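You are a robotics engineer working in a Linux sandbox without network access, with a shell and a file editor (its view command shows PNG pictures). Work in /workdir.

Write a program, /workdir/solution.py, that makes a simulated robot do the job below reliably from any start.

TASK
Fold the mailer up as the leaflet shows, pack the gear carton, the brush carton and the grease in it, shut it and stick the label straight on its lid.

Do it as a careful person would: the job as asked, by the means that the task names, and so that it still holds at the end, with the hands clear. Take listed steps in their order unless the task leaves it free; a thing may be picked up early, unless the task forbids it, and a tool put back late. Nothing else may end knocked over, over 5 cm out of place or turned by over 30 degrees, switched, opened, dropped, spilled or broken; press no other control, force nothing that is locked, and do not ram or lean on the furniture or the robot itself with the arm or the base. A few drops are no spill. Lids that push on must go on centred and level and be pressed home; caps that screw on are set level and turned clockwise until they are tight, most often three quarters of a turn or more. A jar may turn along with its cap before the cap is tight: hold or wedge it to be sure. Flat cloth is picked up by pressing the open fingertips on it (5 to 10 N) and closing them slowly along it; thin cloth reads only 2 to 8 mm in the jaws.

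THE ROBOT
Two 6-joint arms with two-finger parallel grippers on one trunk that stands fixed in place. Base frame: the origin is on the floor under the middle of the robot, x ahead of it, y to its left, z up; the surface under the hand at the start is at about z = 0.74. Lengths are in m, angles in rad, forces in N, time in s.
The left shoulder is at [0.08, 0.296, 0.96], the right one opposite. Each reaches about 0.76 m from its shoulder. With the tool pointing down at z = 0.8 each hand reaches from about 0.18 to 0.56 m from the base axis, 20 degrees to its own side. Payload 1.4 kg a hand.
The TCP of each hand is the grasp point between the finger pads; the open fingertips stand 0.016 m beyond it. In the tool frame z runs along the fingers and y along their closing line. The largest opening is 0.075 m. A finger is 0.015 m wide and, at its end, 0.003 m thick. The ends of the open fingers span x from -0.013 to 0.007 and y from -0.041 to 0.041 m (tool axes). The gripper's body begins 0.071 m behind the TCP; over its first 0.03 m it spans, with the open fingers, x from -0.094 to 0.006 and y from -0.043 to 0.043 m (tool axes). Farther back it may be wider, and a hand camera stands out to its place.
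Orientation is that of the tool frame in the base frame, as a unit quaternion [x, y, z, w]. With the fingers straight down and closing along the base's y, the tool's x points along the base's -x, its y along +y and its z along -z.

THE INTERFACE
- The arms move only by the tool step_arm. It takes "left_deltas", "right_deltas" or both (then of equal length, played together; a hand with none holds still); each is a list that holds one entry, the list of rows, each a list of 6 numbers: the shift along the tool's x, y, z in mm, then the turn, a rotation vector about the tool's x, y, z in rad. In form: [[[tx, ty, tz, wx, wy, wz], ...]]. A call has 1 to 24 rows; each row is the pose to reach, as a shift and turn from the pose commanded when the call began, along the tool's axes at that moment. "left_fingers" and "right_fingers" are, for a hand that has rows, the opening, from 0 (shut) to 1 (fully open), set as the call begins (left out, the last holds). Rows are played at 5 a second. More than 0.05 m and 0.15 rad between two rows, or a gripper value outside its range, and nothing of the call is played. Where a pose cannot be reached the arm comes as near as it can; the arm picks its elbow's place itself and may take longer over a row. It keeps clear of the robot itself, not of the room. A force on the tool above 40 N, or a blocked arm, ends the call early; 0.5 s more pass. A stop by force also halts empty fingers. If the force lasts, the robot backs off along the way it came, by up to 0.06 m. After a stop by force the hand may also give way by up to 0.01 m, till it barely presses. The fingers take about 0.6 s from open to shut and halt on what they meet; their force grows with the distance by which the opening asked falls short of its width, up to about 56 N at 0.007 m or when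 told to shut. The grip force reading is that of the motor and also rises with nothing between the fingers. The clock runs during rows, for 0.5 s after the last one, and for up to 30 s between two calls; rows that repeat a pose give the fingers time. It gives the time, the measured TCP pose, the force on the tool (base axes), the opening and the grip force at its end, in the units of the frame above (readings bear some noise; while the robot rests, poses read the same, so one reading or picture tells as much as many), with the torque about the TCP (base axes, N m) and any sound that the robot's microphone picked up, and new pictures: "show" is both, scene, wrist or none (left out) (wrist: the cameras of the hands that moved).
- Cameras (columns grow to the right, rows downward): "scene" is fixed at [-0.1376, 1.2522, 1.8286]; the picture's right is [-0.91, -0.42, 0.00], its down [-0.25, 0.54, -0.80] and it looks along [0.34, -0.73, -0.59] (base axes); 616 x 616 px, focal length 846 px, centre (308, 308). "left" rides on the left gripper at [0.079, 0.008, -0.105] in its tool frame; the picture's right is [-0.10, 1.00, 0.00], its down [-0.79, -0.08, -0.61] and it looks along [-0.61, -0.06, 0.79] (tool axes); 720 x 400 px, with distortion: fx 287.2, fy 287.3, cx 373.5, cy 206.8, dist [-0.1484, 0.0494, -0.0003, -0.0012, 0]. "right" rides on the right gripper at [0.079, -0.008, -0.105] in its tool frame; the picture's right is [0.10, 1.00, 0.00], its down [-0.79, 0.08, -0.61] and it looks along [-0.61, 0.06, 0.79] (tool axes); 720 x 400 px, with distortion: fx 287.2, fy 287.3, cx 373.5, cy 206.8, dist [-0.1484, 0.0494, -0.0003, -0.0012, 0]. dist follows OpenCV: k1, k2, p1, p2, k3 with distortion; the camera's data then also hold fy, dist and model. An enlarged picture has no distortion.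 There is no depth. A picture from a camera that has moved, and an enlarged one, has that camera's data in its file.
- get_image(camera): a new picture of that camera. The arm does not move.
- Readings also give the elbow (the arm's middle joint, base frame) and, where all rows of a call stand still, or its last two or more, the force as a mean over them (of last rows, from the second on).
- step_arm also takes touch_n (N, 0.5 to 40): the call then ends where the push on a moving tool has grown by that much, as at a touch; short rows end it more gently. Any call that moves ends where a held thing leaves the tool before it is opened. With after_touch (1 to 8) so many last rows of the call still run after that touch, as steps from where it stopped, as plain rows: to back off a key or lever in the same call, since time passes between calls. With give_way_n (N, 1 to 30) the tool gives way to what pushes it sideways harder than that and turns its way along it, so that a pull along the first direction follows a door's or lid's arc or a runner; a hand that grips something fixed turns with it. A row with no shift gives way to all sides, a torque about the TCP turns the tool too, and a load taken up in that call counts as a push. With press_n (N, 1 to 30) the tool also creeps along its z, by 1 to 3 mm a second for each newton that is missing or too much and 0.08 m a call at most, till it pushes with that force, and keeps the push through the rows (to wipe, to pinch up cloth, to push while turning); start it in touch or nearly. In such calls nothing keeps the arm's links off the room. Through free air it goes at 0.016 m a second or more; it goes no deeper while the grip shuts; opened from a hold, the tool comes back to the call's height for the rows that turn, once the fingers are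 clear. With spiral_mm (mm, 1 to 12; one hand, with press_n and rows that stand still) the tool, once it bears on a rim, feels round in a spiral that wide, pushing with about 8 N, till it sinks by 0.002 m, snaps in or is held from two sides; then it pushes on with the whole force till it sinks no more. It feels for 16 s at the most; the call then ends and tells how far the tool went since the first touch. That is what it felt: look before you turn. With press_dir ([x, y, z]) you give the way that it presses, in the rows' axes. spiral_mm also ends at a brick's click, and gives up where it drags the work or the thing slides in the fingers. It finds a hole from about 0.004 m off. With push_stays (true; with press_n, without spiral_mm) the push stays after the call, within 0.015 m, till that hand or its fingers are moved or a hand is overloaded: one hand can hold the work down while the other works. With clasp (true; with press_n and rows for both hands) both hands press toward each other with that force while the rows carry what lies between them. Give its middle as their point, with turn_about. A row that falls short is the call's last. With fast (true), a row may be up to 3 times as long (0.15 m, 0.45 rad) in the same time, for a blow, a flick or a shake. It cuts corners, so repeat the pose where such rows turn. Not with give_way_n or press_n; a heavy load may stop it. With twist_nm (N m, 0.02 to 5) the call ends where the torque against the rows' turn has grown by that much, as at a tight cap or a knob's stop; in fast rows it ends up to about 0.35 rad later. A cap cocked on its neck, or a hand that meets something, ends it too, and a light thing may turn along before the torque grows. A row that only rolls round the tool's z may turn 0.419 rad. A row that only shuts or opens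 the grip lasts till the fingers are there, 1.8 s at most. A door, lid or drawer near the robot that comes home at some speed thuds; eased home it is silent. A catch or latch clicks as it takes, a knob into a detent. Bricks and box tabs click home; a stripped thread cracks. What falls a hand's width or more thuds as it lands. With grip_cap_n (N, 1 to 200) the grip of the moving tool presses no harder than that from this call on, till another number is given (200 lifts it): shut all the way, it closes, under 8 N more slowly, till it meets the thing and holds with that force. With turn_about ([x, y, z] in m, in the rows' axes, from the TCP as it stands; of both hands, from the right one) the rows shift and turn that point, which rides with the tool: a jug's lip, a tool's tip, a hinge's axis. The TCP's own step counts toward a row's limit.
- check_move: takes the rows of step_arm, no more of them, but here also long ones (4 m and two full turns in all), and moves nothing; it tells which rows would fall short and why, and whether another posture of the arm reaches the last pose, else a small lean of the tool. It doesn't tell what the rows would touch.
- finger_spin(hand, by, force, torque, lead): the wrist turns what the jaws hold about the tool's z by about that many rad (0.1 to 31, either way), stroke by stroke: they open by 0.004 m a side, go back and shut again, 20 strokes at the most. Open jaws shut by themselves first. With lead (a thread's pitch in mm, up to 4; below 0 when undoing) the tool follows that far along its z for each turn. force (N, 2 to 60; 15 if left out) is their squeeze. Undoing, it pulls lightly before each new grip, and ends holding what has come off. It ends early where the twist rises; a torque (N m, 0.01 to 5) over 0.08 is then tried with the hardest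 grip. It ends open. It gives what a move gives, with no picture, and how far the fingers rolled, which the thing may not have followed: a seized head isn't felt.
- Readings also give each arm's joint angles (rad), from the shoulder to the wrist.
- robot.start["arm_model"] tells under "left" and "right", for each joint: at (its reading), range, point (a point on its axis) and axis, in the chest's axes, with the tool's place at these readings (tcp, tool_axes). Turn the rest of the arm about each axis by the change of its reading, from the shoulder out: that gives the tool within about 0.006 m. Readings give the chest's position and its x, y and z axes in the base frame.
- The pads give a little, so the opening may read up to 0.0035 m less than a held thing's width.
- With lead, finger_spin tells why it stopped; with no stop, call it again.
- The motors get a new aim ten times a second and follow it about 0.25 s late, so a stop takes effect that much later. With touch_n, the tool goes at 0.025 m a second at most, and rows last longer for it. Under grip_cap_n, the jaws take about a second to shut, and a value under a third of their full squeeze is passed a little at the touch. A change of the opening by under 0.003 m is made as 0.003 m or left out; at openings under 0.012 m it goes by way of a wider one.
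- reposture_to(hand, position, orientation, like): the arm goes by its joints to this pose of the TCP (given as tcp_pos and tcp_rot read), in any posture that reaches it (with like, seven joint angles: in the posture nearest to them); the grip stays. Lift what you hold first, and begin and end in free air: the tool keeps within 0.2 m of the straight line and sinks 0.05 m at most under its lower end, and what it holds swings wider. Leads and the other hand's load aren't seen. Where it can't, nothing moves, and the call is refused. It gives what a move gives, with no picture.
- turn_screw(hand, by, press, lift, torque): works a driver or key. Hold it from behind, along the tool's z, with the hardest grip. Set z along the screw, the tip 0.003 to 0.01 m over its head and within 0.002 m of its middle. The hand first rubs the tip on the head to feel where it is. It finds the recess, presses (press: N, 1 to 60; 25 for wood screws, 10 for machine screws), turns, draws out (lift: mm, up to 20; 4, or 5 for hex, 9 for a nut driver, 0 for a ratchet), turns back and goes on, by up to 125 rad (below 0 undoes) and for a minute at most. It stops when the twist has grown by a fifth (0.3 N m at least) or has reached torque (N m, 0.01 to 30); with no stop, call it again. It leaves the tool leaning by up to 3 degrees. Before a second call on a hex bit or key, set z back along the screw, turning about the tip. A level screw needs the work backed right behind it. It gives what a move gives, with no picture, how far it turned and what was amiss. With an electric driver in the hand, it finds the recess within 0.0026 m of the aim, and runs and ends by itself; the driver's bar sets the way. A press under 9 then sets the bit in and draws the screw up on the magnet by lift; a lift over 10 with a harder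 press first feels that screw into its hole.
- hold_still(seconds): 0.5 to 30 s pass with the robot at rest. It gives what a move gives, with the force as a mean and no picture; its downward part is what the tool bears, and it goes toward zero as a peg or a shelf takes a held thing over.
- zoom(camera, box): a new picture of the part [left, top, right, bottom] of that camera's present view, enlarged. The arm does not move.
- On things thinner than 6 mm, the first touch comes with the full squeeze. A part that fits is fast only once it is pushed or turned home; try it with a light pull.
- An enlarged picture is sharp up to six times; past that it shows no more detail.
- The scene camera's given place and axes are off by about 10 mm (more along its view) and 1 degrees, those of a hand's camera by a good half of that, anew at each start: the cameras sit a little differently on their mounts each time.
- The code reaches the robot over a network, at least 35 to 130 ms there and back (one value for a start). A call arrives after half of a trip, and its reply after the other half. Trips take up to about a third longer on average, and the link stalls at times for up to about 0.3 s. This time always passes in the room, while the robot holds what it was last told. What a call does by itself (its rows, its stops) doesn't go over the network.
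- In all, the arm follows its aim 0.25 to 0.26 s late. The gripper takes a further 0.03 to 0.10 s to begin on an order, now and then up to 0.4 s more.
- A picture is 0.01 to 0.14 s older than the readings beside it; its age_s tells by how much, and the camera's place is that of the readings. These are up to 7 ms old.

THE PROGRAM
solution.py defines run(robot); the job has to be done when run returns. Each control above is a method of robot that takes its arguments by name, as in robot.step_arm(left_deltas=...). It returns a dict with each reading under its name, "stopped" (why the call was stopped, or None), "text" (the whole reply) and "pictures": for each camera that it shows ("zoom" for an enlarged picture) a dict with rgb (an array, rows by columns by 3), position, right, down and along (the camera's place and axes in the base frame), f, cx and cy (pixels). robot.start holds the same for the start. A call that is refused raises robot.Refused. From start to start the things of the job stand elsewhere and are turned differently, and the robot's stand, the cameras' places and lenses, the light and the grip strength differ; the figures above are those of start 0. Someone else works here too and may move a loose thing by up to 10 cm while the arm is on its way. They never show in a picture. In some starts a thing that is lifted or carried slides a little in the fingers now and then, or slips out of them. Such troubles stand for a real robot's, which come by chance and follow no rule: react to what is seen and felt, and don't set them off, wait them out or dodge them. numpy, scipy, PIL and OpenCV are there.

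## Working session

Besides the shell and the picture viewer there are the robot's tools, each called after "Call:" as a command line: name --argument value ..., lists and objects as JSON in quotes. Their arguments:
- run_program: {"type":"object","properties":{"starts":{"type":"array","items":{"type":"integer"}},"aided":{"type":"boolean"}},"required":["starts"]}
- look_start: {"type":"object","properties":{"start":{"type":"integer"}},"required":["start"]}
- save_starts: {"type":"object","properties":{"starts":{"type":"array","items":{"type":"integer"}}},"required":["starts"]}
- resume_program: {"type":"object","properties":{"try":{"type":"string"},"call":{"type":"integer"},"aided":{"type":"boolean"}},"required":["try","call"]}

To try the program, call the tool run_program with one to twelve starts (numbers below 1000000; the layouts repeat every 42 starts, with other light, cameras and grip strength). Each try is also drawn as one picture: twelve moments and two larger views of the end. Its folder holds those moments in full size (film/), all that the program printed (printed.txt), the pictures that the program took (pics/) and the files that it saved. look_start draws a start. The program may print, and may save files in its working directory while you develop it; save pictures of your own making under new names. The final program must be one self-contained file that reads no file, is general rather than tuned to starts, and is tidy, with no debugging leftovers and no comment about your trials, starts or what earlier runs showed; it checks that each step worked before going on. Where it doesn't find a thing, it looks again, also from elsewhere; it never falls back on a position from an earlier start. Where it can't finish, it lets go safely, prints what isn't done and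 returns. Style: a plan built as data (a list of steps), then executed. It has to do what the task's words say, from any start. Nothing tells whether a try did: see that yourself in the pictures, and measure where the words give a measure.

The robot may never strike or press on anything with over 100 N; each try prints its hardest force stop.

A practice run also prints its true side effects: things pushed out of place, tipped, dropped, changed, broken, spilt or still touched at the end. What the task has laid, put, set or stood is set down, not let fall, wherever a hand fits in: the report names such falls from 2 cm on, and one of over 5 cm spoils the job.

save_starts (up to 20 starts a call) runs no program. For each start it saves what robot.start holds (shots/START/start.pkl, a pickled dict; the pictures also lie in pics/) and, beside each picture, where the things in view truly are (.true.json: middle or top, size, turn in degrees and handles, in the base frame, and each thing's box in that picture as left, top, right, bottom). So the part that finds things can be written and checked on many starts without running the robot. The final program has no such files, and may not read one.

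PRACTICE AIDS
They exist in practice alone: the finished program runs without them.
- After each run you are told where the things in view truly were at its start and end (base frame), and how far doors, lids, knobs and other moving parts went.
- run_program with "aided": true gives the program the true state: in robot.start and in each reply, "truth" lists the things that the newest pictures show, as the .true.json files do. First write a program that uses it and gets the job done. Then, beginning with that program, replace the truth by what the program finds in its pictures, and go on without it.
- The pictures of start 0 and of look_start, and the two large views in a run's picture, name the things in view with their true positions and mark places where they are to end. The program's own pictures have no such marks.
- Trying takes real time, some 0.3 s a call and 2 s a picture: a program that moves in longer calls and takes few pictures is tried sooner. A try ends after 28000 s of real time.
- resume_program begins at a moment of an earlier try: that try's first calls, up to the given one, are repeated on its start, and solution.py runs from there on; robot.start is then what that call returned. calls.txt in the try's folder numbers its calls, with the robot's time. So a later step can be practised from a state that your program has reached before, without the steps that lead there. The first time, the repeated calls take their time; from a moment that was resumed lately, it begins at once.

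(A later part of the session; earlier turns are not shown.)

```bash
cd /workdir; cat src/a_math.py src/b_card.py src/c_view.py
```

```text
import re
from collections import namedtuple
from contextlib import suppress
from copy import copy
from functools import partial
from itertools import product
from itertools import combinations

import cv2
import numpy as np
from scipy.ndimage import minimum_filter
from scipy.spatial.transform import Rotation

MM = 1e-3
HANDS = ("left", "right")
UP = np.array([0.0, 0.0, 1.0])
BENCH = 0.74


def other_hand(name):
    return HANDS[1 - HANDS.index(name)]


# ---------------------------------------------------------------- poses

def turn(vector):
    """Rotation matrix of a rotation vector."""
    return cv2.Rodrigues(np.asarray(vector, float))[0]


def rotvec(matrix):
    return Rotation.from_matrix(matrix).as_rotvec()


def pose(position=(0, 0, 0), rotation=None):
    out = np.eye(4)
    out[:3, 3] = position
    if rotation is not None:
        out[:3, :3] = rotation
    return out


def inverse(frame):
    return pose(-frame[:3, :3].T @ frame[:3, 3], frame[:3, :3].T)


def apply(frame, points):
    return np.asarray(points, float) @ frame[:3, :3].T + frame[:3, 3]


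def nudge(six):
    """Pose made of a shift and a rotation vector."""
    return pose(six[:3], turn(six[3:]))


def twist(frame):
    return np.r_[frame[:3, 3], rotvec(frame[:3, :3])]


def hinge(point, axis, angle):
    rotation = turn(np.asarray(axis, float) * angle)
    return pose(point - rotation @ point, rotation)


def blend(a, b, share):
    step = rotvec(a[:3, :3].T @ b[:3, :3])
    return pose(a[:3, 3] + share * (b[:3, 3] - a[:3, 3]), a[:3, :3] @ turn(step * share))


def unit(vector):
    vector = np.asarray(vector, float)
    return vector / np.linalg.norm(vector, axis=-1, keepdims=True)


def flat_pose(x, y, yaw, z=0.0):
    return pose([x, y, z], turn(UP * yaw))


def heading(frame):
    return np.arctan2(frame[1, 0], frame[0, 0])


def wrap(angle, period=2 * np.pi):
    return (angle + period / 2) % period - period / 2


class Chain:
    """Kinematics of one arm in the base frame."""

    def __init__(self, model, chest):
        self.used = [k for k, axis in enumerate(model["axis"]) if np.any(axis)]
        self.axis = unit(np.array(model["axis"])[self.used] @ chest[:3, :3].T)
        self.point = apply(chest, np.array(model["point"])[self.used])
        self.at = np.array(model["at"])[self.used]
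        self.low, self.high = np.array(model["range"])[self.used].T
        u, _, vt = np.linalg.svd(np.array(model["tool_axes"]).T)
        self.tool = chest @ pose(model["tcp"], u @ vt)

    def forward(self, q):
        """Tool pose, and a point on and the direction of each joint's axis."""
        frame, points, axes = np.eye(4), [], []
        for point, axis, angle in zip(self.point, self.axis, q - self.at):
            points.append(apply(frame, point))
            axes.append(frame[:3, :3] @ axis)
            frame = frame @ hinge(point, axis, angle)
        return frame @ self.tool, np.array(points), np.array(axes)

    def solve(self, target, q):
        """Joint angles near q for a tool pose, and their distance from the joints' ends."""
        q = np.array(q, float)
        for _ in range(40):
            tool, points, axes = self.forward(q)
            error = np.r_[target[:3, 3] - tool[:3, 3], 0.2 * rotvec(target[:3, :3] @ tool[:3, :3].T)]
            if np.linalg.norm(error) < 2e-5:
                return q, min((q - self.low).min(), (self.high - q).min())
            jacobian = np.vstack([np.cross(axes, tool[:3, 3] - points).T, 0.2 * axes.T])
            step = np.linalg.solve(jacobian.T @ jacobian + 1e-5 * np.eye(6), jacobian.T @ error)
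            q += step * min(1.0, 0.4 / np.abs(step).max())
        return q, -1.0


# ---------------------------------------------------------------- the mailer's cutting pattern
# Box frame: x to the box's right, y from its front to its back, z up, origin in the middle of the floor panel.

CARD = 2.8 * MM
HALF_LENGTH, HALF_DEPTH, WALL = 93.2, 56.5, 58.0


def _mirror(points, sx=1, sy=1):
    points = [(sx * x, sy * y) for x, y in points]
    return points if sx * sy > 0 else points[::-1]


def _symmetric(right_half):
    return right_half + _mirror(right_half, sx=-1)


def _pattern():
    """name: (parent, point on the crease, crease axis, outline), in mm, outlines anticlockwise."""
    notch = [(9.3 * np.sin(a), -113.9 + 9.3 * np.cos(a)) for a in np.linspace(0.15, np.pi / 2, 5)]
    ear = [(90, 59.4), (136.8, 59.4), (141, 63.6), (141, 96.4), (116.6, 110.3), (90, 112)]
    outer = [(93.2, -56.5), (97.5, -57.5), (151.3, -57.5), (151.3, 57.5), (97.5, 57.5), (93.2, 56.5)]
    top = [(151.3, -53.5), (158.1, -53.2), (158.1, 53.2), (151.3, 53.5)]
    tabs = [(212.3, -50.5), (212.3, -40.2), (215.2, -38.5), (215.2, -20.5), (212.3, -18.6)]
    inner = [(158.1, -53.2)] + tabs + _mirror(tabs, sy=-1) + [(158.1, 53.2)]
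    wing = [(82.2, 117.1), (89.2, 118.2), (97.9, 122), (106.3, 128.4), (114.5, 137.8), (122.6, 149.2),
            (130.5, 163.1), (130.5, 199.9), (82.2, 217.3)]
    tuck = [(77.2, 224.2), (77.2, 253.2), (75.8, 261.9), (70.8, 269.4), (63.7, 274.1), (54.5, 275.5)]
    panels = {
        "floor": (None, None, None, _symmetric([(93.2, -56.5), (93.2, 56.5)])),
        "front": ("floor", (0, -56.5), (-1, 0), _symmetric(notch + [(90, -113.9), (90, -56.5)])),
        "back": ("floor", (0, 56.5), (1, 0), _symmetric([(90, 56.5), (90, 114.5)])),
        "lid": ("back", (0, 114.5), (1, 0), _symmetric([(82.2, 114.5), (82.2, 224.2)])),
        "tuck": ("lid", (0, 224.2), (1, 0), _symmetric(tuck)),
    }
    for s, side in ((1, "right"), (-1, "left")):
        axis = (0, -s)
        panels[side + " front ear"] = ("front", (90 * s, 0), axis, _mirror(ear, s, -1))
        panels[side + " back ear"] = ("back", (90 * s, 0), axis, _mirror(ear, s))
        panels[side + " outer"] = ("floor", (93.2 * s, 0), axis, _mirror(outer, s))
        panels[side + " top"] = (side + " outer", (151.3 * s, 0), axis, _mirror(top, s))
        panels[side + " inner"] = (side + " top", (158.1 * s, 0), axis, _mirror(inner, s))
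        panels[side + " wing"] = ("lid", (82.2 * s, 0), axis, _mirror(wing, s))
    return panels


PANELS = _pattern()
CREASES = [name for name in PANELS if name != "floor"]
SLOTS = [_mirror([(83.8, 17.8), (88.3, 17.8), (88.3, 41.3), (83.8, 41.3)], sx, sy)
         for sx in (1, -1) for sy in (1, -1)]


def panel_frames(angles):
    """For crease angles in degrees: each panel's map from the flat pattern to the box frame."""
    frames = {"floor": np.eye(4)}
    for name in CREASES:
        parent, point, axis, _ = PANELS[name]
        fold = hinge(np.r_[point, 0] * MM, np.r_[axis, 0], np.radians(angles.get(name, 0.0)))
        frames[name] = frames[parent] @ fold
    return frames


def _inside(outline, points):
    """Which of these 2-D points lie within the polygon."""
    a = np.asarray(outline, float)
    b = np.roll(a, -1, 0)
    x, y = points[:, :1], points[:, 1:2]
    rise = np.where(b[:, 1] == a[:, 1], 1e-9, b[:, 1] - a[:, 1])
    crossing = ((a[:, 1] > y) != (b[:, 1] > y)) & (x < a[:, 0] + (y - a[:, 1]) * (b[:, 0] - a[:, 0]) / rise)
    return crossing.sum(1) % 2 == 1


def _edge_samples(outline, spacing):
    """Points along a polygon and their outward normals."""
    a = np.asarray(outline, float)
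    points, normals = [], []
    for p, q in zip(a, np.roll(a, -1, 0)):
        count = int(np.linalg.norm(q - p) / spacing)
        for k in range(count):
            points.append(p + (q - p) * (k + 0.5) / count)
            normals.append(unit([q[1] - p[1], p[0] - q[0]]))
    return np.reshape(points, (-1, 2)), np.reshape(normals, (-1, 2))


def _blank_rim(spacing=4.0):
    """The flat blank's free edges, slots included, on its upper face."""
    points, normals = [], []
    for *_, outline in PANELS.values():
        p, n = _edge_samples(outline, spacing)
        free = ~np.any([_inside(other[3], p + gap * n) for other in PANELS.values() for gap in (1, 4, 7)], 0)
        points.append(p[free])
        normals.append(n[free])
    for slot in SLOTS:
        p, n = _edge_samples(slot, spacing)
        points.append(p)
        normals.append(-n)
    points, normals = np.vstack(points), np.vstack(normals)
    return np.c_[points * MM, np.full(len(points), CARD / 2)], np.c_[normals, np.zeros(len(points))]


RIM_POINTS, RIM_NORMALS = _blank_rim()


def _pattern_map():
    """The flat pattern in cells of 1 mm, holding each panel's number."""
    cells = np.full((600, 600), -1, np.int32)
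    for number, (*_, outline) in enumerate(PANELS.values()):
        cv2.fillPoly(cells, [np.round((np.array(outline) + 299.5) * 16).astype(np.int32)], number, shift=4)
    return cells


PATTERN = _pattern_map()


def panel_stack(angles):
    return np.array(list(panel_frames(angles).values()))


def card_hits(stack, eye, points):
    """The first panel on the line of sight through each point (-1 for none), and how far behind the point it is."""
    axes = stack[:, :3, :3].astype(np.float32)
    rays = (points - eye).astype(np.float32)
    near, along = (eye - stack[:, None, :3, 3]).astype(np.float32) @ axes, rays @ axes
    share = -near[..., 2] / np.where(np.abs(along[..., 2]) < 1e-6, 1e-6, along[..., 2])
    columns, rows = (((near[..., k] + share * along[..., k]) * 1000 + 300).clip(0, 599).astype(int) for k in (0, 1))
    share[(share <= 0) | (PATTERN[rows, columns] != np.arange(len(stack))[:, None])] = 99
    first = share.min(0)
    return np.where(first < 99, share.argmin(0), -1), (first - 1) * np.linalg.norm(rays, axis=1)


# ---------------------------------------------------------------- pictures

class View:
    """One picture with its lens; frame is the camera's pose (x right, y down, z along)."""

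    def __init__(self, picture):
        self.rgb = np.asarray(picture["rgb"])
        self.f = np.array([picture["f"], picture.get("fy", picture["f"])], float)
        self.centre = np.array([picture["cx"], picture["cy"]], float) - 0.5
        self.dist = np.asarray(picture.get("dist", np.zeros(5)), float)
        u, _, vt = np.linalg.svd(np.array([picture["right"], picture["down"], picture["along"]]).T)
        self.frame = pose(picture["position"], u @ vt)
        self.smooth = cv2.GaussianBlur(self.rgb.astype(np.float32), (0, 0), 0.6)

    def pixels(self, local):
        """Pixels of points given in the camera's axes; nan where the lens can't see them."""
        xy = local[..., :2] / np.maximum(local[..., 2:], 1e-3)
        x, y = xy[..., 0], xy[..., 1]
        r2 = x * x + y * y
        k1, k2, p1, p2, k3 = self.dist
        gain = 1 + r2 * (k1 + r2 * (k2 + r2 * k3))
        bent = np.stack([x * gain + 2 * p1 * x * y + p2 * (r2 + 2 * x * x),
                         y * gain + 2 * p2 * x * y + p1 * (r2 + 2 * y * y)], -1)
        return np.where((local[..., 2:] > 0.02) & (r2[..., None] < 4), bent * self.f + self.centre, np.nan)

    def project(self, points, frame=None):
        return self.pixels(apply(inverse(self.frame if frame is None else frame), points))

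    def rays(self, pixels):
        """Directions of these pixels in the camera's axes."""
        lens = np.array([[self.f[0], 0, self.centre[0]], [0, self.f[1], self.centre[1]], [0, 0, 1]])
        stop = (cv2.TERM_CRITERIA_COUNT, 30, 0)
        xy = cv2.undistortPointsIter(np.reshape(pixels, (-1, 1, 2)).astype(float), lens, self.dist, None, None, stop)
        return np.c_[xy.reshape(-1, 2), np.ones(len(xy))]

    def holds(self, pixels, margin=2):
        rows, columns = self.rgb.shape[:2]
        u, v = np.nan_to_num(pixels[..., 0], nan=-99), np.nan_to_num(pixels[..., 1], nan=-99)
        return (u > margin) & (u < columns - 1 - margin) & (v > margin) & (v < rows - 1 - margin)

    def colours(self, pixels):
        """Colours at a 2-D array of pixels."""
        grid = np.nan_to_num(pixels, nan=-99).astype(np.float32)
        return cv2.remap(self.smooth, grid[..., 0], grid[..., 1], cv2.INTER_LINEAR)


def is_card(rgb):
    r, g, b = np.moveaxis(rgb, -1, 0)
    return (r > 1.03 * g) & (r < 1.6 * g) & (g > 1.08 * b) & (r > 1.22 * b) & (r < 2.6 * b) & (r > 45)


def is_bench(rgb):
    r, g, b = np.moveaxis(rgb, -1, 0)
    return (g > 1.12 * r) & (g > 0.98 * b)


def find_rim(view, frame, reach):
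    """Matches of the flat blank's rim for a camera pose in the box frame: points, image normals, found pixels."""
    at = view.project(RIM_POINTS, frame)
    tangent = view.project(RIM_POINTS + np.cross(UP, RIM_NORMALS) * MM, frame) - at
    seen = view.holds(at, 4) & np.isfinite(tangent).all(1)
    if seen.sum() < 10:
        return np.zeros((0, 3)), np.zeros((0, 2)), np.zeros((0, 2))
    at, tangent = at[seen], unit(tangent[seen])
    normal = np.c_[-tangent[:, 1], tangent[:, 0]]
    steps = np.arange(-reach - 3, reach + 3.01, 0.5)
    strip = view.colours(at[:, None] + steps[None, :, None] * normal[:, None])
    red = strip[..., 0]
    drop = np.zeros_like(red)
    drop[:, 1:-1] = red[:, :-2] - red[:, 2:]
    card, bench = is_card(strip), is_bench(strip)
    fits = np.zeros_like(card)
    fits[:, 6:-6] = card[:, 2:-10] & (bench[:, 10:-2] | bench[:, 12:] | bench[:, 8:-4])
    score = drop * fits * (1 - 0.5 * np.abs(steps) / (reach + 3))
    best = score.argmax(1).clip(1, len(steps) - 2)
    k = np.arange(len(at))
    before, peak, after = drop[k, best - 1], drop[k, best], drop[k, best + 1]
    good = (score[k, best] > 5) & (peak >= before) & (peak >= after)
    offset = steps[best] + 0.25 * (before - after) / np.minimum(before - 2 * peak + after, -1e-3)
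    return RIM_POINTS[seen][good], normal[good], (at + offset[:, None] * normal)[good]


def fit_camera(view, frame, reaches=(8, 4, 2, 2)):
    """The camera's pose in the box frame from the flat blank's rim: pose, covariance, quality."""
    for reach in reaches:
        points, normal, found = find_rim(view, frame, reach)
        if len(points) < 30:
            return frame, None, 0.0
        for _ in range(4):
            def misfit(six):
                return np.nan_to_num(((view.project(points, frame @ nudge(six)) - found) * normal).sum(1))
            r = misfit(np.zeros(6))
            jacobian = np.stack([(misfit(e * 1e-5) - r) / 1e-5 for e in np.eye(6)], 1)
            weighted = jacobian.T / (1 + (r / max(reach / 4, 0.4)) ** 2) / 0.4 ** 2
            damping = np.diag([1e4] * 3 + [1e3] * 3) * reach ** 2
            frame = frame @ nudge(-np.linalg.solve(weighted @ jacobian + damping, weighted @ r))
    return frame, np.linalg.inv(weighted @ jacobian + np.eye(6)), float((np.abs(r) < 0.6).sum())


def top_view(view, frame, z, origin, shape, cell):
    """The picture laid on the level plane at height z; rows run along y, columns along x."""
    rows, columns = np.indices(shape)
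    points = np.stack([origin[0] + columns * cell, origin[1] + rows * cell, np.full(shape, z)], -1)
    at = view.project(points, frame)
    return view.colours(at), view.holds(at)


def search_blank(view, frame, keep=3):
    """Likely poses of the flat blank on the bench, best first."""
    cell, half = 0.008, 42
    origin = np.array([-0.25, -0.75])
    rgb, seen = top_view(view, frame, BENCH, origin, (190, 160), cell)
    card, bench = (is_card(rgb) & seen).astype(np.float32), (is_bench(rgb) & seen).astype(np.float32)
    found = []
    for yaw in np.radians(np.arange(0, 360, 5)):
        shape = np.zeros((2 * half + 1,) * 2, np.uint8)
        for *_, outline in PANELS.values():
            corners = np.array(outline) * MM @ turn(UP * yaw)[:2, :2].T / cell + half
            cv2.fillPoly(shape, [np.round(corners * 16).astype(np.int32)], 1, shift=4)
        ring = cv2.dilate(shape, np.ones((7, 7), np.uint8)) - shape
        score = cv2.matchTemplate(card - bench, shape - ring.astype(np.float32), cv2.TM_CCORR)
        _, top, _, (column, row) = cv2.minMaxLoc(score)
        found.append((top, yaw, origin + (np.array([column, row]) + half) * cell))
    chosen = []
    for top, yaw, place in sorted(found, key=lambda f: -f[0]):
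        if top > 300 and all(abs(wrap(yaw - heading(other))) > 0.15 for other in chosen):
            chosen.append(flat_pose(*place, yaw, BENCH + CARD / 2))
    return chosen[:keep]


def lock_on_blank(view, frame, blank=None):
    """Camera pose in the box frame, from a guess of the blank's pose or else by search; None if it isn't seen."""
    best = (None, None, 0.0)
    if blank is not None:
        best = fit_camera(view, inverse(blank) @ frame, (12, 8, 4, 2, 2))
    if not rim_agrees(view, *best):
        for guess in search_blank(view, frame):
            fit = fit_camera(view, inverse(guess) @ frame, (20, 15, 12, 8, 4, 2, 2))
            best = max(best, fit, key=lambda f: f[2])
    return best[:2] if rim_agrees(view, *best) else None


def rim_agrees(view, frame, covariance, quality):
    """Whether a fit explains nearly all of the rim that is in the open."""
    if covariance is None or quality < 70:
        return False
    inner = view.project(RIM_POINTS - 0.004 * RIM_NORMALS, frame)
    outer = view.project(RIM_POINTS + 0.004 * RIM_NORMALS, frame)
    seen = view.holds(inner) & view.holds(outer)
    inner, outer = view.colours(inner[None])[0], view.colours(outer[None])[0]
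    return quality > 0.6 * (seen & (is_card(inner) | is_bench(inner)) & (is_card(outer) | is_bench(outer))).sum()
```

```bash
cd /workdir; cat src/d_arm.py src/e_body.py
```

```text
# ---------------------------------------------------------------- the arms and their errors
# The motors' readings miss the real hand by millimetres and degrees. Each arm gets a model of that:
# joint offsets, sag, small shifts of each joint's axis and of the camera, fitted to pictures of the blank.

TIP = pose([-0.001, 0, 0.016])
DEG = np.pi / 180
ERROR_MEAN = np.r_[np.zeros(6), np.array([0, 0.03, 0.015, 0.28, 0.46, 0]) * DEG,
                   0, 0, -0.002, 0, -0.85 * DEG, 0, np.zeros(36)]
ERROR_SPREAD = np.r_[0.01, 0.01, 0.012, 0.06, 0.035, 0.045, np.array([1e-3, 0.02, 0.02, 0.06, 0.08, 1e-3]) * DEG,
                     0.014, 0.005, 0.003, 0.004, 0.005, 0.01,
                     np.ravel([[shift * MM] * 3 + [6e-4] * 3 for shift in (0.3, 1.8, 2.2, 0.5, 0.6)]),
                     [0.0045] * 3, [0.004] * 3]
PLAY = np.array([0, 0, 0, 0.1, 0.07, 0]) * DEG
STIFFNESS = np.array([80.0, 80, 80, 10, 10, 10])
FRICTION = np.array([0.13, 0.23, 0.18, 0.1, 0.25, 0.18]) * DEG
NO_PUSH = np.zeros(3)


class Failed(Exception):
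    """A step did not work out."""


class Arm:
    def __init__(self, name, start):
        self.name = name
        self.side = 1 if name == "left" else -1
        chest = pose(start["chest position"], turn(rotvec(np.array(start["chest axes"]).T)))
        self.chain = Chain(start["arm_model"][name], chest)
        self.real = Chain(start["arm_model"][name], chest)
        self.linkage = Linkage(self.chain)
        self.take_reading(start)
        self.mount = inverse(self.read) @ View(start["pictures"][name]).frame
        self.set_errors(ERROR_MEAN.copy())
        self.resync()

    def take_reading(self, reply):
        rotation = Rotation.from_quat(reply[self.name + "_tcp_rot"]).as_matrix()
        self.read = pose(reply[self.name + "_tcp_pos"], rotation)
        self.q = self.chain.solve(self.read, np.array(reply[self.name + "_joint angles"])[self.chain.used])[0]
        self.width = reply[self.name + "_gripper_width"]

    def resync(self):
        """Take the present pose for the commanded one."""
        self.q_command, self.lead = self.q, np.zeros(6)
        self.orders = self.read, self.q, self.q, self.lead, self.tip, NO_PUSH

    @property
    def orders(self):
        return self.command, self.q_command, self.q_aim, self.lead, self.aim, self.push

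    @orders.setter
    def orders(self, orders):
        self.command, self.q_command, self.q_aim, self.lead, self.aim, self.push = orders

    def set_errors(self, errors):
        self.errors = errors
        frame = np.eye(4)
        for k, (point, axis) in enumerate(zip(self.chain.point, self.chain.axis)):
            frame = frame @ pose(point) @ nudge(errors[12 + 6 * k:18 + 6 * k]) @ pose(-point)
            self.real.point[k], self.real.axis[k] = apply(frame, point), frame[:3, :3] @ axis
            frame = frame @ hinge(point, axis, errors[k])
        self.real.tool = frame @ self.chain.tool @ TIP
        self.camera = inverse(TIP) @ self.mount @ nudge(errors[-6:])

    def weight_torques(self, q):
        tool, points, axes = self.chain.forward(q)
        centres = [(points[k] + points[k + 1]) / 2 for k in (1, 2, 3)] + [points[5], apply(tool, [-0.04, 0, -0.1])]
        torques = np.zeros(6)
        for k, (centre, mass) in enumerate(zip(centres, (1.2, 1.0, 0.45, 0.4, 0.7)), 2):
            lever = centre - points[:k]
            torques[:k] -= 9.81 * mass * (axes[:k, 0] * lever[:, 1] - axes[:k, 1] * lever[:, 0])
        return torques

    def sag(self, q):
        torques = self.weight_torques(q)
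        return self.errors[6:12] * torques + PLAY * np.tanh(torques / 0.05)

    def tip_at(self, q):
        """Real pose of the fingertips' middle for these joint readings."""
        return self.real.forward(q + self.sag(q))[0]

    @property
    def strain(self):
        """The joints' torques against what the hand touches."""
        return STIFFNESS * (self.q_command - self.lead - self.q)

    @property
    def tip(self):
        return self.tip_at(self.q - self.errors[6:12] * self.strain)

    @property
    def posture(self):
        """The real joint angles."""
        return self.q + self.errors[:6] + self.sag(self.q)

    def levers(self, q):
        """Joint torques for each newton at the fingertips."""
        tool, points, axes = self.chain.forward(q)
        return np.cross(axes, apply(tool, TIP[:3, 3]) - points)

    @property
    def force(self):
        """The force with which the fingertips push, from the joints' give."""
        weights = 1 / (STIFFNESS * FRICTION.clip(0.2 * DEG))
        return np.linalg.lstsq(self.levers(self.q) * weights[:, None], self.strain * weights, rcond=None)[0]

    def joints_for(self, tip, near):
        """Joint readings that bring the real fingertips to this pose, and their margin to the joints' ends."""
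        q, margin = self.real.solve(tip, near)
        return q - self.sag(q), margin

    def order(self, q, push):
        """The next orders, the tool pose to command first, leading the joints by their friction and by their give under the push."""
        self.lead = np.clip(self.lead + 2 * (q - self.q_aim), -FRICTION, FRICTION)
        self.q_aim, self.aim, self.push = q, self.tip_at(q), push
        self.q_command = q + self.lead + (1 / STIFFNESS + self.errors[6:12]) * (self.levers(q) @ push)
        self.command = self.chain.forward(self.q_command)[0]
        return self.orders

    def camera_model(self, q):
        """The real camera pose, with its derivatives (in its own axes) by the errors and by the joints."""
        tip, points, axes = self.real.forward(q + self.sag(q))
        frame = tip @ self.camera
        back, lever = frame[:3, :3].T, frame[:3, 3] - points
        joints = np.vstack([back @ np.cross(axes, lever).T, back @ axes.T])
        columns = [joints, joints * self.weight_torques(q)]
        link = np.eye(3)
        for k in range(6):
            columns.append(np.block([[back @ link, back @ np.cross(link.T, lever[k]).T],
                                     [np.zeros((3, 3)), back @ link]]))
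            link = turn(axes[k] * (q[k] - self.chain.at[k] + self.errors[k])) @ link
        return frame, np.hstack(columns + [np.eye(6)]), joints


class Survey:
    """Fits both arms' errors, the scene camera's pose and the blank's places to all sightings of the flat blank."""

    def __init__(self, arms, scene_frame):
        self.arms, self.given = arms, scene_frame
        self.scene_error = np.zeros(6)
        self.places, self.sightings = [], []

    @property
    def scene(self):
        return self.given @ nudge(self.scene_error)

    def blank(self, index=-1):
        return flat_pose(*self.places[index], BENCH + CARD / 2)

    def new_place(self, frame):
        self.places.append(np.r_[frame[:2, 3], heading(frame)])

    def add(self, camera, in_box, covariance):
        q = self.arms[camera].q.copy() if camera in HANDS else None
        self.sightings.append((camera, q, len(self.places) - 1, in_box, covariance))

    def solve(self, rounds=3):
        n = len(ERROR_MEAN)
        slots = {"left": slice(0, n), "right": slice(n, 2 * n), "scene": slice(2 * n, 2 * n + 6)}
        spread = np.r_[ERROR_SPREAD, ERROR_SPREAD, [0.01] * 3, [0.012] * 3, np.ones(3 * len(self.places))]
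        for _ in range(rounds):
            x = np.r_[self.arms["left"].errors, self.arms["right"].errors, self.scene_error, np.ravel(self.places)]
            normal = np.diag(spread ** -2)
            pull = normal @ (np.r_[ERROR_MEAN, ERROR_MEAN, np.zeros(6), np.ravel(self.places)] - x)
            for camera, q, place, in_box, covariance in self.sightings:
                jacobian = np.zeros((6, len(x)))
                noise = covariance + np.diag([3e-4] * 3 + [6e-4] * 3) ** 2
                if camera == "scene":
                    frame, jacobian[:, slots[camera]] = self.scene, np.eye(6)
                else:
                    frame, jacobian[:, slots[camera]], joints = self.arms[camera].camera_model(q)
                    noise = noise + (joints * (np.array([1.6, 0.4, 0.1, 0.7, 0.4, 0.3]) * 1e-3) ** 2) @ joints.T
                blank, back = self.blank(place), frame[:3, :3].T
                first = 2 * n + 6 + 3 * place
                jacobian[:3, first:first + 2] = -back[:, :2]
                jacobian[:, first + 2] = -np.r_[back @ np.cross(UP, frame[:3, 3] - blank[:3, 3]), back @ UP]
                error = twist(inverse(frame) @ blank @ in_box)
                weight = np.linalg.inv(noise)
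                if len(self.sightings) > 8 and np.linalg.norm(error[:3]) < 0.015:
                    weight /= 1 + error @ weight @ error / 40
                normal += jacobian.T @ weight @ jacobian
                pull += jacobian.T @ weight @ error
            x += np.linalg.solve(normal, pull)
            for name in HANDS:
                self.arms[name].set_errors(x[slots[name]])
            self.scene_error, self.places = x[slots["scene"]], list(x[2 * n + 6:].reshape(-1, 3))
        self.covariance = np.linalg.inv(normal)
        for arm in self.arms.values():
            arm.aim = arm.tip_at(arm.q_aim)


def tool_axes(facing, lean=0.0, towards=0.0):
    """Fingers down with the camera looking to the heading facing, then the tips leant out to a heading (degrees)."""
    upright = turn(UP * facing * DEG) @ np.diag([-1.0, 1.0, -1.0])
    return turn(np.array([np.sin(towards * DEG), -np.cos(towards * DEG), 0]) * lean * DEG) @ upright


def waypoints(path):
    """A path as a list of (pose, push)."""
    return [point if isinstance(point, tuple) else (point, NO_PUSH)
            for point in (path if isinstance(path, list) else [path])]


class Rig:
    """The robot, driven by real fingertip poses."""

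    def __init__(self, robot):
        self.robot = robot
        self.arms = {name: Arm(name, robot.start) for name in HANDS}
        self.reply, self.clicks = robot.start, 0

    def note(self, reply):
        self.reply = reply
        self.clicks += reply["text"].count("click")
        for arm in self.arms.values():
            arm.take_reading(reply)
        return reply

    def look(self, camera):
        return View(self.robot.get_image(camera=camera)["pictures"][camera])

    def zoom(self, camera, box):
        return View(self.robot.zoom(camera=camera, box=[int(v) for v in box])["pictures"]["zoom"])

    def rows(self, paths, pace):
        """Each hand's joints and push, row by row, with a pause at sharp corners, which the arms would cut."""
        paths = {name: waypoints(path) for name, path in paths.items()}
        last = {name: (self.arms[name].aim, self.arms[name].push) for name in paths}
        joints = {name: self.arms[name].q_aim for name in paths}
        rows, speeds = [], {name: np.zeros(3) for name in paths}
        for k in range(max(len(path) for path in paths.values())):
            goal = {name: path[min(k, len(path) - 1)] for name, path in paths.items()}
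            count = 1
            for name in paths:
                step = twist(inverse(last[name][0]) @ goal[name][0])
                needs = (np.linalg.norm(step[:3]) / pace, np.linalg.norm(step[3:]) / min(0.11, 10 * pace),
                         np.linalg.norm(goal[name][1] - last[name][1]) / 2.5)
                count = max(count, int(np.ceil(max(needs) - 0.05)))
            before, speeds = speeds, {name: (goal[name][0] - last[name][0])[:3, 3] / count for name in paths}
            if any(np.linalg.norm(old) > 0.011 and old @ new < 0.7 * np.linalg.norm(old) * np.linalg.norm(new)
                   for old, new in zip(before.values(), speeds.values())):
                rows.append(rows[-1])
            for share in np.arange(1, count + 1) / count:
                row = {}
                for name in paths:
                    (a, push_a), (b, push_b) = last[name], goal[name]
                    joints[name], margin = self.arms[name].joints_for(blend(a, b, share), joints[name])
                    if margin < 0.03:
                        raise Failed(f"the {name} hand can't reach {np.round(b[:3, 3], 3)}")
                    row[name] = joints[name], push_a + share * (push_b - push_a)
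                rows.append(row)
            last = goal
        return rows

    def move(self, paths, pace=0.03, fingers=None, rest=1, carrying=False, **options):
        """Follow lists of fingertip poses, each with a push if need be, at pace metres a row.
        Card that brushes both fingers passes for a held thing; unless carrying, its leaving stops nothing."""
        rows, brushes = self.rows(paths, pace), 4
        rows += [rows[-1]] * rest
        for name, width in (fingers or {}).items():
            options[name + "_fingers"] = float(np.clip(width / 0.075, 0, 1))
        while rows:
            size = int(np.ceil(len(rows) / np.ceil(len(rows) / 24)))
            orders = {name: [self.arms[name].orders] + [self.arms[name].order(*row[name]) for row in rows[:size]] for name in paths}
            for name, (first, *others) in orders.items():
                deltas = [twist(inverse(first[0]) @ order[0]) for order in others]
                options[name + "_deltas"] = [np.round(np.array(deltas) / [MM, MM, MM, 1, 1, 1], 5).tolist()]
            reply = self.note(self.robot.step_arm(**options))
            stop, short = reply["stopped"], dict(re.findall(r"(\w+) hand out of reach.*?row (\d+)", reply["text"]))
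            if short and not stop:
                for name in paths:
                    self.arms[name].orders = orders[name][min(map(int, short.values())) - (name in short)]
                if any(np.abs(self.arms[name].q_aim - q).max() > 0.02 for name, (q, _) in rows[-1].items()):
                    raise Failed(f"the {min(short)} hand fell short of its path")
                break
            if stop:
                idle = {name: (arm.aim, arm.push) for name, arm in self.arms.items() if name not in paths}
                for arm in self.arms.values():
                    arm.resync()
                row = re.search(r"row (\d+)", stop)
                if carrying or not row or "left the tool" not in stop or not brushes:
                    raise Failed(stop)
                size, brushes = max(int(row.group(1)) - 1, 0), brushes - 1
                goal = {name: (self.arms[name].tip_at(q), push) for name, (q, push) in rows[size].items()}
                self.move({**goal, **idle}, 0.02, rest=0)
            rows = rows[size:]
        return reply

    def wait(self, seconds):
        self.note(self.robot.hold_still(seconds=seconds))

    def settle(self, name, target, push):
        """Bring a hand onto the target in spite of the joints' friction: along its push, if it has one."""
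        arm = self.arms[name]
        for _ in range(3):
            miss = (target - arm.tip)[:3, 3]
            if push.any():
                miss = unit(push) * np.clip(miss @ unit(push), -0.006, 0.006)
            if np.linalg.norm(miss) < 0.8 * MM:
                break
            self.move({name: (pose(arm.aim[:3, 3] + miss, target[:3, :3]), push)}, 0.007)


# ---------------------------------------------------------------- the arms' bulk, for many postures at once
# Link axes are those of the level posture: x along the link, y to the left, z up. Balls are (x, y, z, radius) in mm.

LEVEL = np.array([0, 0, np.pi / 2, 0, np.pi / 2, 0])
LEAST_ELBOW = 0.55
LEVEL_TOOL = np.array([[0.0, 0, 1], [0, 1, 0], [-1, 0, 0]])
FOREARM = np.array([(0, y, 0, 42) for y in (-12, 12)] + [(x, 0, 60, 42) for x in (30, 80, 130)]
                   + [(175, 0, 60, 40), (210, 0, 60, 36)] + [(245, y, 60, 35) for y in (-12, 12)]) * MM
WRIST = np.array([(35, 0, 40, 28), (74, 0, 50, 31), (74, 0, 75, 31), (74, 0, 0, 33)]) * MM
PALM = np.array([(-44, 0, z, 32) for z in (-130, -157)]
                + [(x, y, -100, 17) for x in (-82, -56, -30, -4) for y in (-31, 0, 31)]
                + [(82, 0, -122, 22), (20, 0, -133, 10), (45, 0, -133, 10)]) * MM
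FINGER = np.array([(0, 0, -4, 4), (-10, 0, -14, 5), (3, 0, -14, 5), (-26, 2, -30, 7), (-12, 2, -30, 7), (2, 2, -30, 7),
                   (-42, 5, -48, 10), (-20, 5, -48, 10), (0, 5, -48, 10),
                   (-82, 10, -72, 14), (-56, 10, -70, 14), (-30, 10, -70, 14), (-4, 10, -70, 14)]) * MM
UPPER_ARM = np.array([(0, 0, z, 40) for z in np.linspace(-40, 220, 6)]) * MM
ARM_BALLS = len(FOREARM) + len(WRIST)


def turns(axis, angles):
    """Rotation matrices about one of the three axes."""
    out = np.zeros(np.shape(angles) + (3, 3))
    i, j = (axis + 1) % 3, (axis + 2) % 3
    out[..., axis, axis] = 1
    out[..., i, i] = out[..., j, j] = np.cos(angles)
    out[..., j, i] = np.sin(angles)
    out[..., i, j] = -out[..., j, i]
    return out


def flat_poses(places):
    """Box frames on the bench from rows of x, y and heading."""
    places = np.asarray(places, float)
    out = np.zeros(places.shape[:-1] + (4, 4))
    out[..., :3, :3], out[..., :2, 3], out[..., 2:, 3] = turns(2, places[..., 2]), places[..., :2], (BENCH + CARD / 2, 1)
    return out


def hand_balls(width):
    finger = FINGER + [0, width / 2, 0, 0]
    return np.vstack([PALM, finger, finger * [1, -1, 1, 1]])


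def placed(balls, origin, axes):
    """Balls of a link in the base frame, for many poses of the link."""
    out = np.empty((len(origin), len(balls), 4), np.float32)
    out[..., :3], out[..., 3] = balls[:, :3] @ axes.swapaxes(1, 2) + origin[:, None], balls[:, 3]
    return out


class Linkage:
    """An arm's kinematics in closed form. Places in the arm's upright plane are complex: out + i up."""

    def __init__(self, chain):
        tool, points, axes = chain.forward(LEVEL)
        self.signs = np.round([axes[0, 2], 1, 1, 1, axes[4, 2], axes[5, 0]])
        self.foot, self.low, self.high = points[0, :2], chain.low.copy(), chain.high
        self.low[2] = LEAST_ELBOW
        plane = points[:, 0] - self.foot[0] + 1j * points[:, 2]
        self.shoulder, self.upper, self.fore = plane[1], plane[2] - plane[1], plane[3] - plane[2]
        self.neck = plane[4].real - plane[3].real
        self.wrist = apply(inverse(tool @ TIP), [points[4, 0], points[5, 1], points[5, 2]])

    def joints(self, tips):
        """Joint angles for fingertip poses; nan where they are too far."""
        wrist = tips[:, :3, :3] @ self.wrist + tips[:, :3, 3]
        out = wrist[:, :2] - self.foot
        swing = np.arctan2(out[:, 1], out[:, 0])
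        rest = turns(2, -swing) @ tips[:, :3, :3] @ LEVEL_TOOL.T
        dip = wrap(np.arctan2(-rest[:, 2, 0], rest[:, 0, 0]) - 1) + 1
        goal = np.hypot(*out.T) + 1j * wrist[:, 2] - self.neck * np.exp(-1j * dip) - self.shoulder
        cosine = (abs(goal) ** 2 - abs(self.upper) ** 2 - abs(self.fore) ** 2) / (2 * abs(self.upper * self.fore))
        elbow = np.arccos(np.where(abs(cosine) < 0.96, cosine, np.nan)) + np.angle(self.fore / self.upper)
        lift = np.angle(self.upper + self.fore * np.exp(-1j * elbow)) - np.angle(goal)
        return LEVEL + self.signs * np.c_[swing, lift, elbow, dip - lift - elbow, np.arcsin(rest[:, 1, 0].clip(-1, 1)),
                                          np.arctan2(-rest[:, 1, 2], rest[:, 1, 1])]

    def links(self, q):
        """Origins and axes of the upper arm, forearm, wrist and fingertips."""
        swing, lift, elbow, bend, tilt, roll = ((q - LEVEL) * self.signs).T
        plane = turns(2, swing)
        dips = np.cumsum([lift, elbow, bend], 0)
        steps = [self.shoulder + 0 * lift] + [link * np.exp(-1j * dip) for link, dip in zip((self.upper, self.fore, self.neck), dips)]
        origins = [plane[:, :, 0] * at.real[:, None] + np.c_[np.tile(self.foot, (len(q), 1)), at.imag]
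                   for at in np.cumsum(steps, 0)]
        axes = [plane @ turns(1, dip) for dip in dips]
        axes.append(axes[2] @ turns(2, tilt) @ turns(0, roll) @ LEVEL_TOOL)
        origins[3] = origins[3] - axes[3] @ self.wrist
        return list(zip(origins, axes))

    def tips(self, q):
        out = np.tile(np.eye(4), (len(q), 1, 1))
        out[:, :3, 3], out[:, :3, :3] = self.links(q)[3]
        return out

    def balls(self, q, hand, whole=False):
        """The arm with this hand as balls in the base frame: forearm and wrist first."""
        upper, fore, wrist, tip = self.links(q)
        parts = [placed(FOREARM, *fore), placed(WRIST, *wrist), placed(hand, *tip)]
        return np.concatenate(parts + ([placed(UPPER_ARM, *upper)] if whole else []), 1)

    def leeway(self, q):
        return np.nan_to_num(np.minimum(q - self.low, self.high - q).min(-1), nan=-1.0)


class Block:
    """A box-shaped obstacle."""

    def __init__(self, frame, low, high):
        self.frame, self.half = frame @ pose((np.array(low) + high) / 2), (np.array(high) - low) / 2

    @property
    def top(self):
        return self.frame[2, 3] + np.abs(self.frame[2, :3]) @ self.half

    def distances(self, points):
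        """Signed distances of points, given as three rows."""
        back = inverse(self.frame).astype(np.float32)
        out = np.abs(back[:3, :3] @ points + back[:3, 3:]) - self.half.astype(np.float32)[:, None]
        inside = np.minimum(out.max(0), 0)
        np.maximum(out, 0, out=out)
        return np.sqrt(np.einsum("ij,ij->j", out, out)) + inside


def least_gaps(blocks, balls):
    """For each set of balls, the least gap to these blocks."""
    points = np.ascontiguousarray(balls[..., :3].reshape(-1, 3).T, np.float32)
    least = np.ones(points.shape[1], np.float32)
    for block in blocks:
        np.minimum(least, block.distances(points), out=least)
    return (least.reshape(balls.shape[:2]) - balls[..., 3]).min(1)


def ball_gaps(a, b):
    """For each pair of sets of balls, the least gap between them."""
    squares = (a[..., :3] ** 2).sum(-1)[:, :, None] + (b[..., :3] ** 2).sum(-1)[:, None] - 2 * a[..., :3] @ b[..., :3].swapaxes(1, 2)
    return (np.sqrt(np.abs(squares)) - a[:, :, None, 3] - b[:, None, :, 3]).min((1, 2))


def balls_hide(balls, eyes, points):
    """For each eye with its set of balls, which points lie behind a ball."""
    rays, centres = points - eyes[:, None], balls[..., :3] - eyes[:, None]
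    lengths = (rays ** 2).sum(-1)[..., None]
    along = rays @ centres.swapaxes(1, 2)
    share = (along / lengths).clip(0, 1)
    return ((centres ** 2).sum(-1)[:, None] - 2 * share * along + share ** 2 * lengths < balls[:, None, :, 3] ** 2).any(-1)


TRUNK = [Block(np.eye(4), (-0.1, -0.43, 0.795), (0.17, 0.43, 0.853)),
         Block(np.eye(4), (-0.09, -0.05, 0.85), (0.03, 0.05, 1.8)),
         Block(np.eye(4), (0.0, 0.245, 0.85), (0.125, 0.355, 1.02)),
         Block(np.eye(4), (0.0, -0.355, 0.85), (0.125, -0.245, 1.02))]
```

```bash
cd /workdir; cat src/f_hand.py
```

```text
# ---------------------------------------------------------------- moves at the box
# One hand works and the other holds. Moves are written for the box's right side, in mm in the box frame with
# z above the bench; a Cast gives them to the real hands and mirrors them for the left side.

WORKER, HOLDER = "worker", "holder"
CORNER = (6, 0)
ON_CARD = (0.0005, 0.007)
MIRROR = np.diag([-1.0, 1, 1, 1])


class Move:
    """Paths of the hands, with the pace and the options to play them by. Card and lean tell how the mailer is
    folded and tilted at their end; span is the opening that a good grip then reads. An exact move is corrected
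    till it arrives, a firm one must meet resistance, and one with clicks is left out once so many were heard.
    Taps are the offsets at which the fingertips then feel for the floor's slots."""

    def __init__(self, paths, pace=0.03, fingers=None, card=None, lean=None, dwell=0.0,
                 exact=False, firm=False, span=None, clicks=None, taps=(), **options):
        self.paths = {name: waypoints(path) for name, path in paths.items()}
        self.pace, self.fingers, self.card, self.lean, self.dwell = pace, fingers or {}, card or {}, lean, dwell
        self.exact, self.firm, self.span, self.clicks, self.taps, self.options = exact, firm, span, clicks, taps, options


class Cast(namedtuple("Cast", "worker side")):
    """The hand that works, and whether the moves are played as written (1) or mirrored (-1)."""

    def hand(self, role):
        return self.worker if role == WORKER else other_hand(self.worker)

    def angles(self, angles):
        swap = {"left": "right", "right": "left"} if self.side < 0 else {}
        return {" ".join(swap.get(word, word) for word in name.split()): angle for name, angle in angles.items()}

    def tip(self, tip):
        return tip if self.side > 0 else MIRROR @ tip @ np.diag([1.0, -1, 1, 1])

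    def moves(self, moves):
        cast = [copy(move) for move in moves]
        for move in cast:
            move.paths = {self.hand(role): [(self.tip(tip), push * [self.side, 1, 1]) for tip, push in path]
                          for role, path in move.paths.items()}
            move.fingers = {self.hand(role): width for role, width in move.fingers.items()}
            move.card = self.angles(move.card)
        return cast


CASTS = [Cast(hand, side) for hand in HANDS for side in (1, -1)]


def _shut_fingers():
    """Points on the shut fingers in the fingertip frame."""
    sections = np.array([(0, -5, 6, 2.5), (30, -36, 8, 6), (48, -52, 8, 14), (66, -95, 8, 24), (87, -95, 8, 24)])
    points = []
    for up in np.r_[0:30:1.5, 30:88:4]:
        x0, x1, thick = (np.interp(up, sections[:, 0], sections[:, k]) for k in (1, 2, 3))
        points += [(x, y, -up) for x in np.linspace(x0, x1, 4) for y in (0, thick, -thick)]
    return np.array(points) * MM


SHUT_FINGERS = _shut_fingers()


def hand_axes(facing, pitch=0.0, roll=0.0):
    """Tool axes in the box frame. Facing 0 looks to the back, 90 to the left; pitch leans the fingertips
    the way the hand faces, roll to the left of that."""
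    upright = turn(UP * (90 + facing) * DEG) @ np.diag([-1.0, 1.0, -1.0])
    return upright @ turn([-roll * DEG, 0, 0]) @ turn([0, -pitch * DEG, 0])


def hand_at(x, y, z, axes, point=(0, 0)):
    """Fingertip pose in the box frame that puts this point of the fingertips at the place."""
    return pose(np.array([x, y, z]) * MM - UP * CARD / 2, hand_axes(*axes)) @ pose([-point[0] * MM, -point[1] * MM, 0])


def behind(frame, panel, spot, edge, axes):
    """Fingertip pose at which the shut fingers touch a panel's outer face. The tips aim at a spot of the flat
    pattern, or nearer to the edge beyond it where the edge would else meet the fingers high up."""
    for x, y in np.linspace(spot, edge, 30):
        tip = pose(apply(frame, [x * MM, y * MM, 0]), hand_axes(*axes))
        points = apply(inverse(frame) @ tip, SHUT_FINGERS)
        depth = np.where(_inside(PANELS[panel][3], points[:, :2] / MM), points[:, 2], -1.0)
        if SHUT_FINGERS[depth.argmax(), 2] > -23 * MM:
            break
    tip[:3, 3] -= frame[:3, 2] * (depth.max() + CARD / 2)
    return tip


def shifted(tip, x, y, z):
    return pose(np.array([x, y, z]) * MM) @ tip


def raised(tip, rise):
    return shifted(tip, 0, 0, rise)


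def press(newtons):
    return np.array([0.0, 0.0, -newtons])


def slack(path):
    return [tip for tip, _ in path]


def spring_back(peak):
    """The angle that a crease keeps after being folded to this one."""
    return 0.6 * (peak - 8)


def tilted(y, angle):
    """The box tilted about a line on the bench that runs across it."""
    return hinge(np.array([0, y * MM, -CARD / 2]), [1, 0, 0], angle * DEG)


def arc(angles, crease, contact, first, last, force=0.0, grip=0.0):
    """Path that folds a crease from one angle to another by pushing on a panel.
    While the panel is low, a push toward the crease keeps its edge from sliding down the finger."""
    panel, spot, edge, stances = contact
    path = []
    for angle in np.linspace(first, last, int(np.ceil(abs(last - first) / 8)) + 1):
        frame = panel_frames({**angles, crease: angle})[panel]
        axes = [np.interp(angle, list(stances), values) for values in zip(*stances.values())]
        inward = np.cross(frame[:3, :3] @ np.r_[PANELS[crease][2], 0], frame[:3, 2])
        push = force * frame[:3, 2] + grip * max(np.cos(angle * DEG), 0) * inward
        path.append((behind(frame, panel, spot, edge, axes), push))
    return path


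# ---------------------------------------------------------------- ways to hold the mailer

class Hold:
    """Take and leave give a hold's moves; effort is its cost to the router when it's taken just to carry."""
    roles, effort, tip = (HOLDER,), 1.0, None

    def carry(self, shifts):
        """Take the mailer through these shifts of its frame, just off the bench."""
        path = [raised(shift @ self.tip, 6) for shift in [np.eye(4)] + shifts]
        return Move({HOLDER: path + [shifts[-1] @ self.tip]}, 0.012, carrying=True)


class Bridge(Hold):
    """A pinch on the floor's card between two slots, with the fingertips' corners in the slots."""
    effort, span = 1.5, (0.031, 0.037)

    def __init__(self, x):
        self.tip = hand_at(x + 0.8, 0, 0.5, (-90, 32, 0), CORNER)

    def take(self, angles):
        down = raised(self.tip, 1.5)
        return [Move({HOLDER: [raised(down, 70), raised(down, 8)]}, fingers={HOLDER: 0.048}, grip_cap_n=200),
                Move({HOLDER: raised(down, 3)}, 0.004, taps=(-5, 0.7, 2.2, -0.8, 3.7, -2.3, 5.2, 1.4)),
                Move({HOLDER: (down, press(5))}, fingers={HOLDER: 0.0}, span=self.span, grip_cap_n=30, rest=8),
                Move({HOLDER: self.tip})]

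    def leave(self, angles):
        return [Move({HOLDER: self.tip}, fingers={HOLDER: 0.05}, grip_cap_n=200, rest=2),
                Move({HOLDER: [raised(self.tip, 10), raised(self.tip, 70)]}, 0.02)]


class Pin(Hold):
    """Both fingertips press the card on the bench; the press builds up in stages."""

    def __init__(self, tip, width):
        self.tip, self.width = tip, width

    def take(self, angles):
        return [Move({HOLDER: [raised(self.tip, 80), raised(self.tip, 8)]}, fingers={HOLDER: self.width}, grip_cap_n=200),
                Move({HOLDER: self.tip}, 0.006, rest=0)] \
            + [Move({HOLDER: (self.tip, press(force))}, 0.006, firm=True) for force in (5, 10, 15)]

    def leave(self, angles):
        return [Move({HOLDER: [self.tip, raised(self.tip, 8)]}, 0.006), Move({HOLDER: raised(self.tip, 80)})]


class WallPinch(Hold):
    """A pinch on the front wall, which stands the box firmly on the bench."""
    effort = 0.8
    tip = hand_at(-52, -HALF_DEPTH, 37, (-90, 30, 0))

    def take(self, angles):
        over = shifted(self.tip, 0, -50 * np.cos(angles["front"] * DEG), 0)
        return [Move({HOLDER: [raised(over, 80), raised(over, 30)]}, fingers={HOLDER: 0.032}, grip_cap_n=200),
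                Move({HOLDER: over}, 0.01),
                Move({HOLDER: [blend(over, self.tip, 0.5), self.tip]}, 0.002, {HOLDER: 0.0}, {"front": 90}, span=ON_CARD, rest=4),
                Move({HOLDER: (self.tip, press(8))}, 0.005)]

    def leave(self, angles):
        return [Move({HOLDER: self.tip}), Move({HOLDER: self.tip}, fingers={HOLDER: 0.028}, rest=2),
                Move({HOLDER: [raised(self.tip, 30), raised(self.tip, 80)]}, 0.02)]


class TuckPinch(Hold):
    """A pinch on the tuck flap of the upright lid."""
    tip = hand_at(-35, HALF_DEPTH, 190, (-90, 35, 0))

    def bent(self, bend):
        return self.riding({"back": 90, "lid": -bend / 8, "tuck": bend})

    def riding(self, angles):
        return panel_frames(angles)["tuck"] @ inverse(panel_frames({"back": 90})["tuck"]) @ self.tip

    def take(self, angles):
        over = pose(self.riding(angles)[:3, 3], self.tip[:3, :3])
        return [Move({HOLDER: [shifted(over, -50, 0, 35), shifted(over, -25, 0, 15)]}, fingers={HOLDER: 0.05}, grip_cap_n=200),
                Move({HOLDER: over}, 0.012),
                Move({HOLDER: [blend(over, self.tip, 0.5), self.tip]}, 0.004, {HOLDER: 0.0}, {"lid": 0, "tuck": 0},
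                     span=ON_CARD, rest=4),
                Move({HOLDER: (self.tip, press(4))}, 0.005)]

    def leave(self, angles):
        tip = self.bent(angles["tuck"] if angles["tuck"] > 15 else 0)
        return [Move({HOLDER: tip}, 0.012), Move({HOLDER: tip}, fingers={HOLDER: 0.03}, rest=2),
                Move({HOLDER: [tip @ pose([0, 0, -0.06]), shifted(tip, -90, -40, 30)]}, 0.02)]


class Backstop(Hold):
    """A finger behind the back wall, so that the box can be pushed from the front."""
    tip = hand_at(0, HALF_DEPTH + 7, 30, (-90, 30, 0), (0, -21))

    def take(self, angles):
        way = [shifted(self.tip, -150, 15, 90), shifted(self.tip, -40, 15, 30), shifted(self.tip, 0, 8, 0)]
        return [Move({HOLDER: way}, 0.02, {HOLDER: 0.042}, grip_cap_n=200), Move({HOLDER: self.tip}, 0.004)]

    def leave(self, angles):
        return [Move({HOLDER: [shifted(self.tip, 0, 12, 10), shifted(self.tip, -150, 15, 90)]}, 0.02)]

    def bracing(self, path):
        """The worker's path, with the holder pushing back from behind the box."""
        path = waypoints(path)
        return {WORKER: path, HOLDER: [(self.tip, np.array([0, -push[1], 0])) for _, push in path]}


class Clasp(Hold):
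    """Both hands' shut fingers on the ends of the closed box, to slide it."""
    roles = (WORKER, HOLDER)
    tip = hand_at(97.5, 0, 22, (0, 20, 22))

    def paths(self, stages):
        """Both hands' paths through stages of (the box's shift, mm out, mm up, squeeze)."""
        return {role: [(shift @ cast.tip(shifted(self.tip, out, 0, up)), shift[:3, 0] * -cast.side * squeeze)
                       for shift, out, up, squeeze in stages]
                for role, cast in ((WORKER, Cast("right", 1)), (HOLDER, Cast("left", -1)))}

    def take(self, angles):
        return [Move(self.paths([(np.eye(4), 25, 60, 0), (np.eye(4), 12, 0, 0)]), 0.02, {WORKER: 0.0, HOLDER: 0.0}),
                Move(self.paths([(np.eye(4), 0, 0, 0), (np.eye(4), 0, 0, 4)]), 0.005)]

    def carry(self, shifts):
        return Move(self.paths([(shift, 0, 0, 4) for shift in shifts]), 0.008)

    def leave(self, angles):
        return [Move(self.paths([(np.eye(4), 0, 0, 0), (np.eye(4), 15, 0, 0), (np.eye(4), 25, 60, 0)]), 0.012)]


BRIDGES = [Bridge(86), Bridge(-86)]
FLOOR_PIN = Pin(hand_at(-30, 29, 3, (-90, 35, 0), CORNER), 0.044)
FLAP_PIN = Pin(hand_at(-190, 0, 3, (0, 15, 0), CORNER), 0.036)
WALL_PINCH, TUCK_PINCH, BACKSTOP, CLASP = WallPinch(), TuckPinch(), Backstop(), Clasp()
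```

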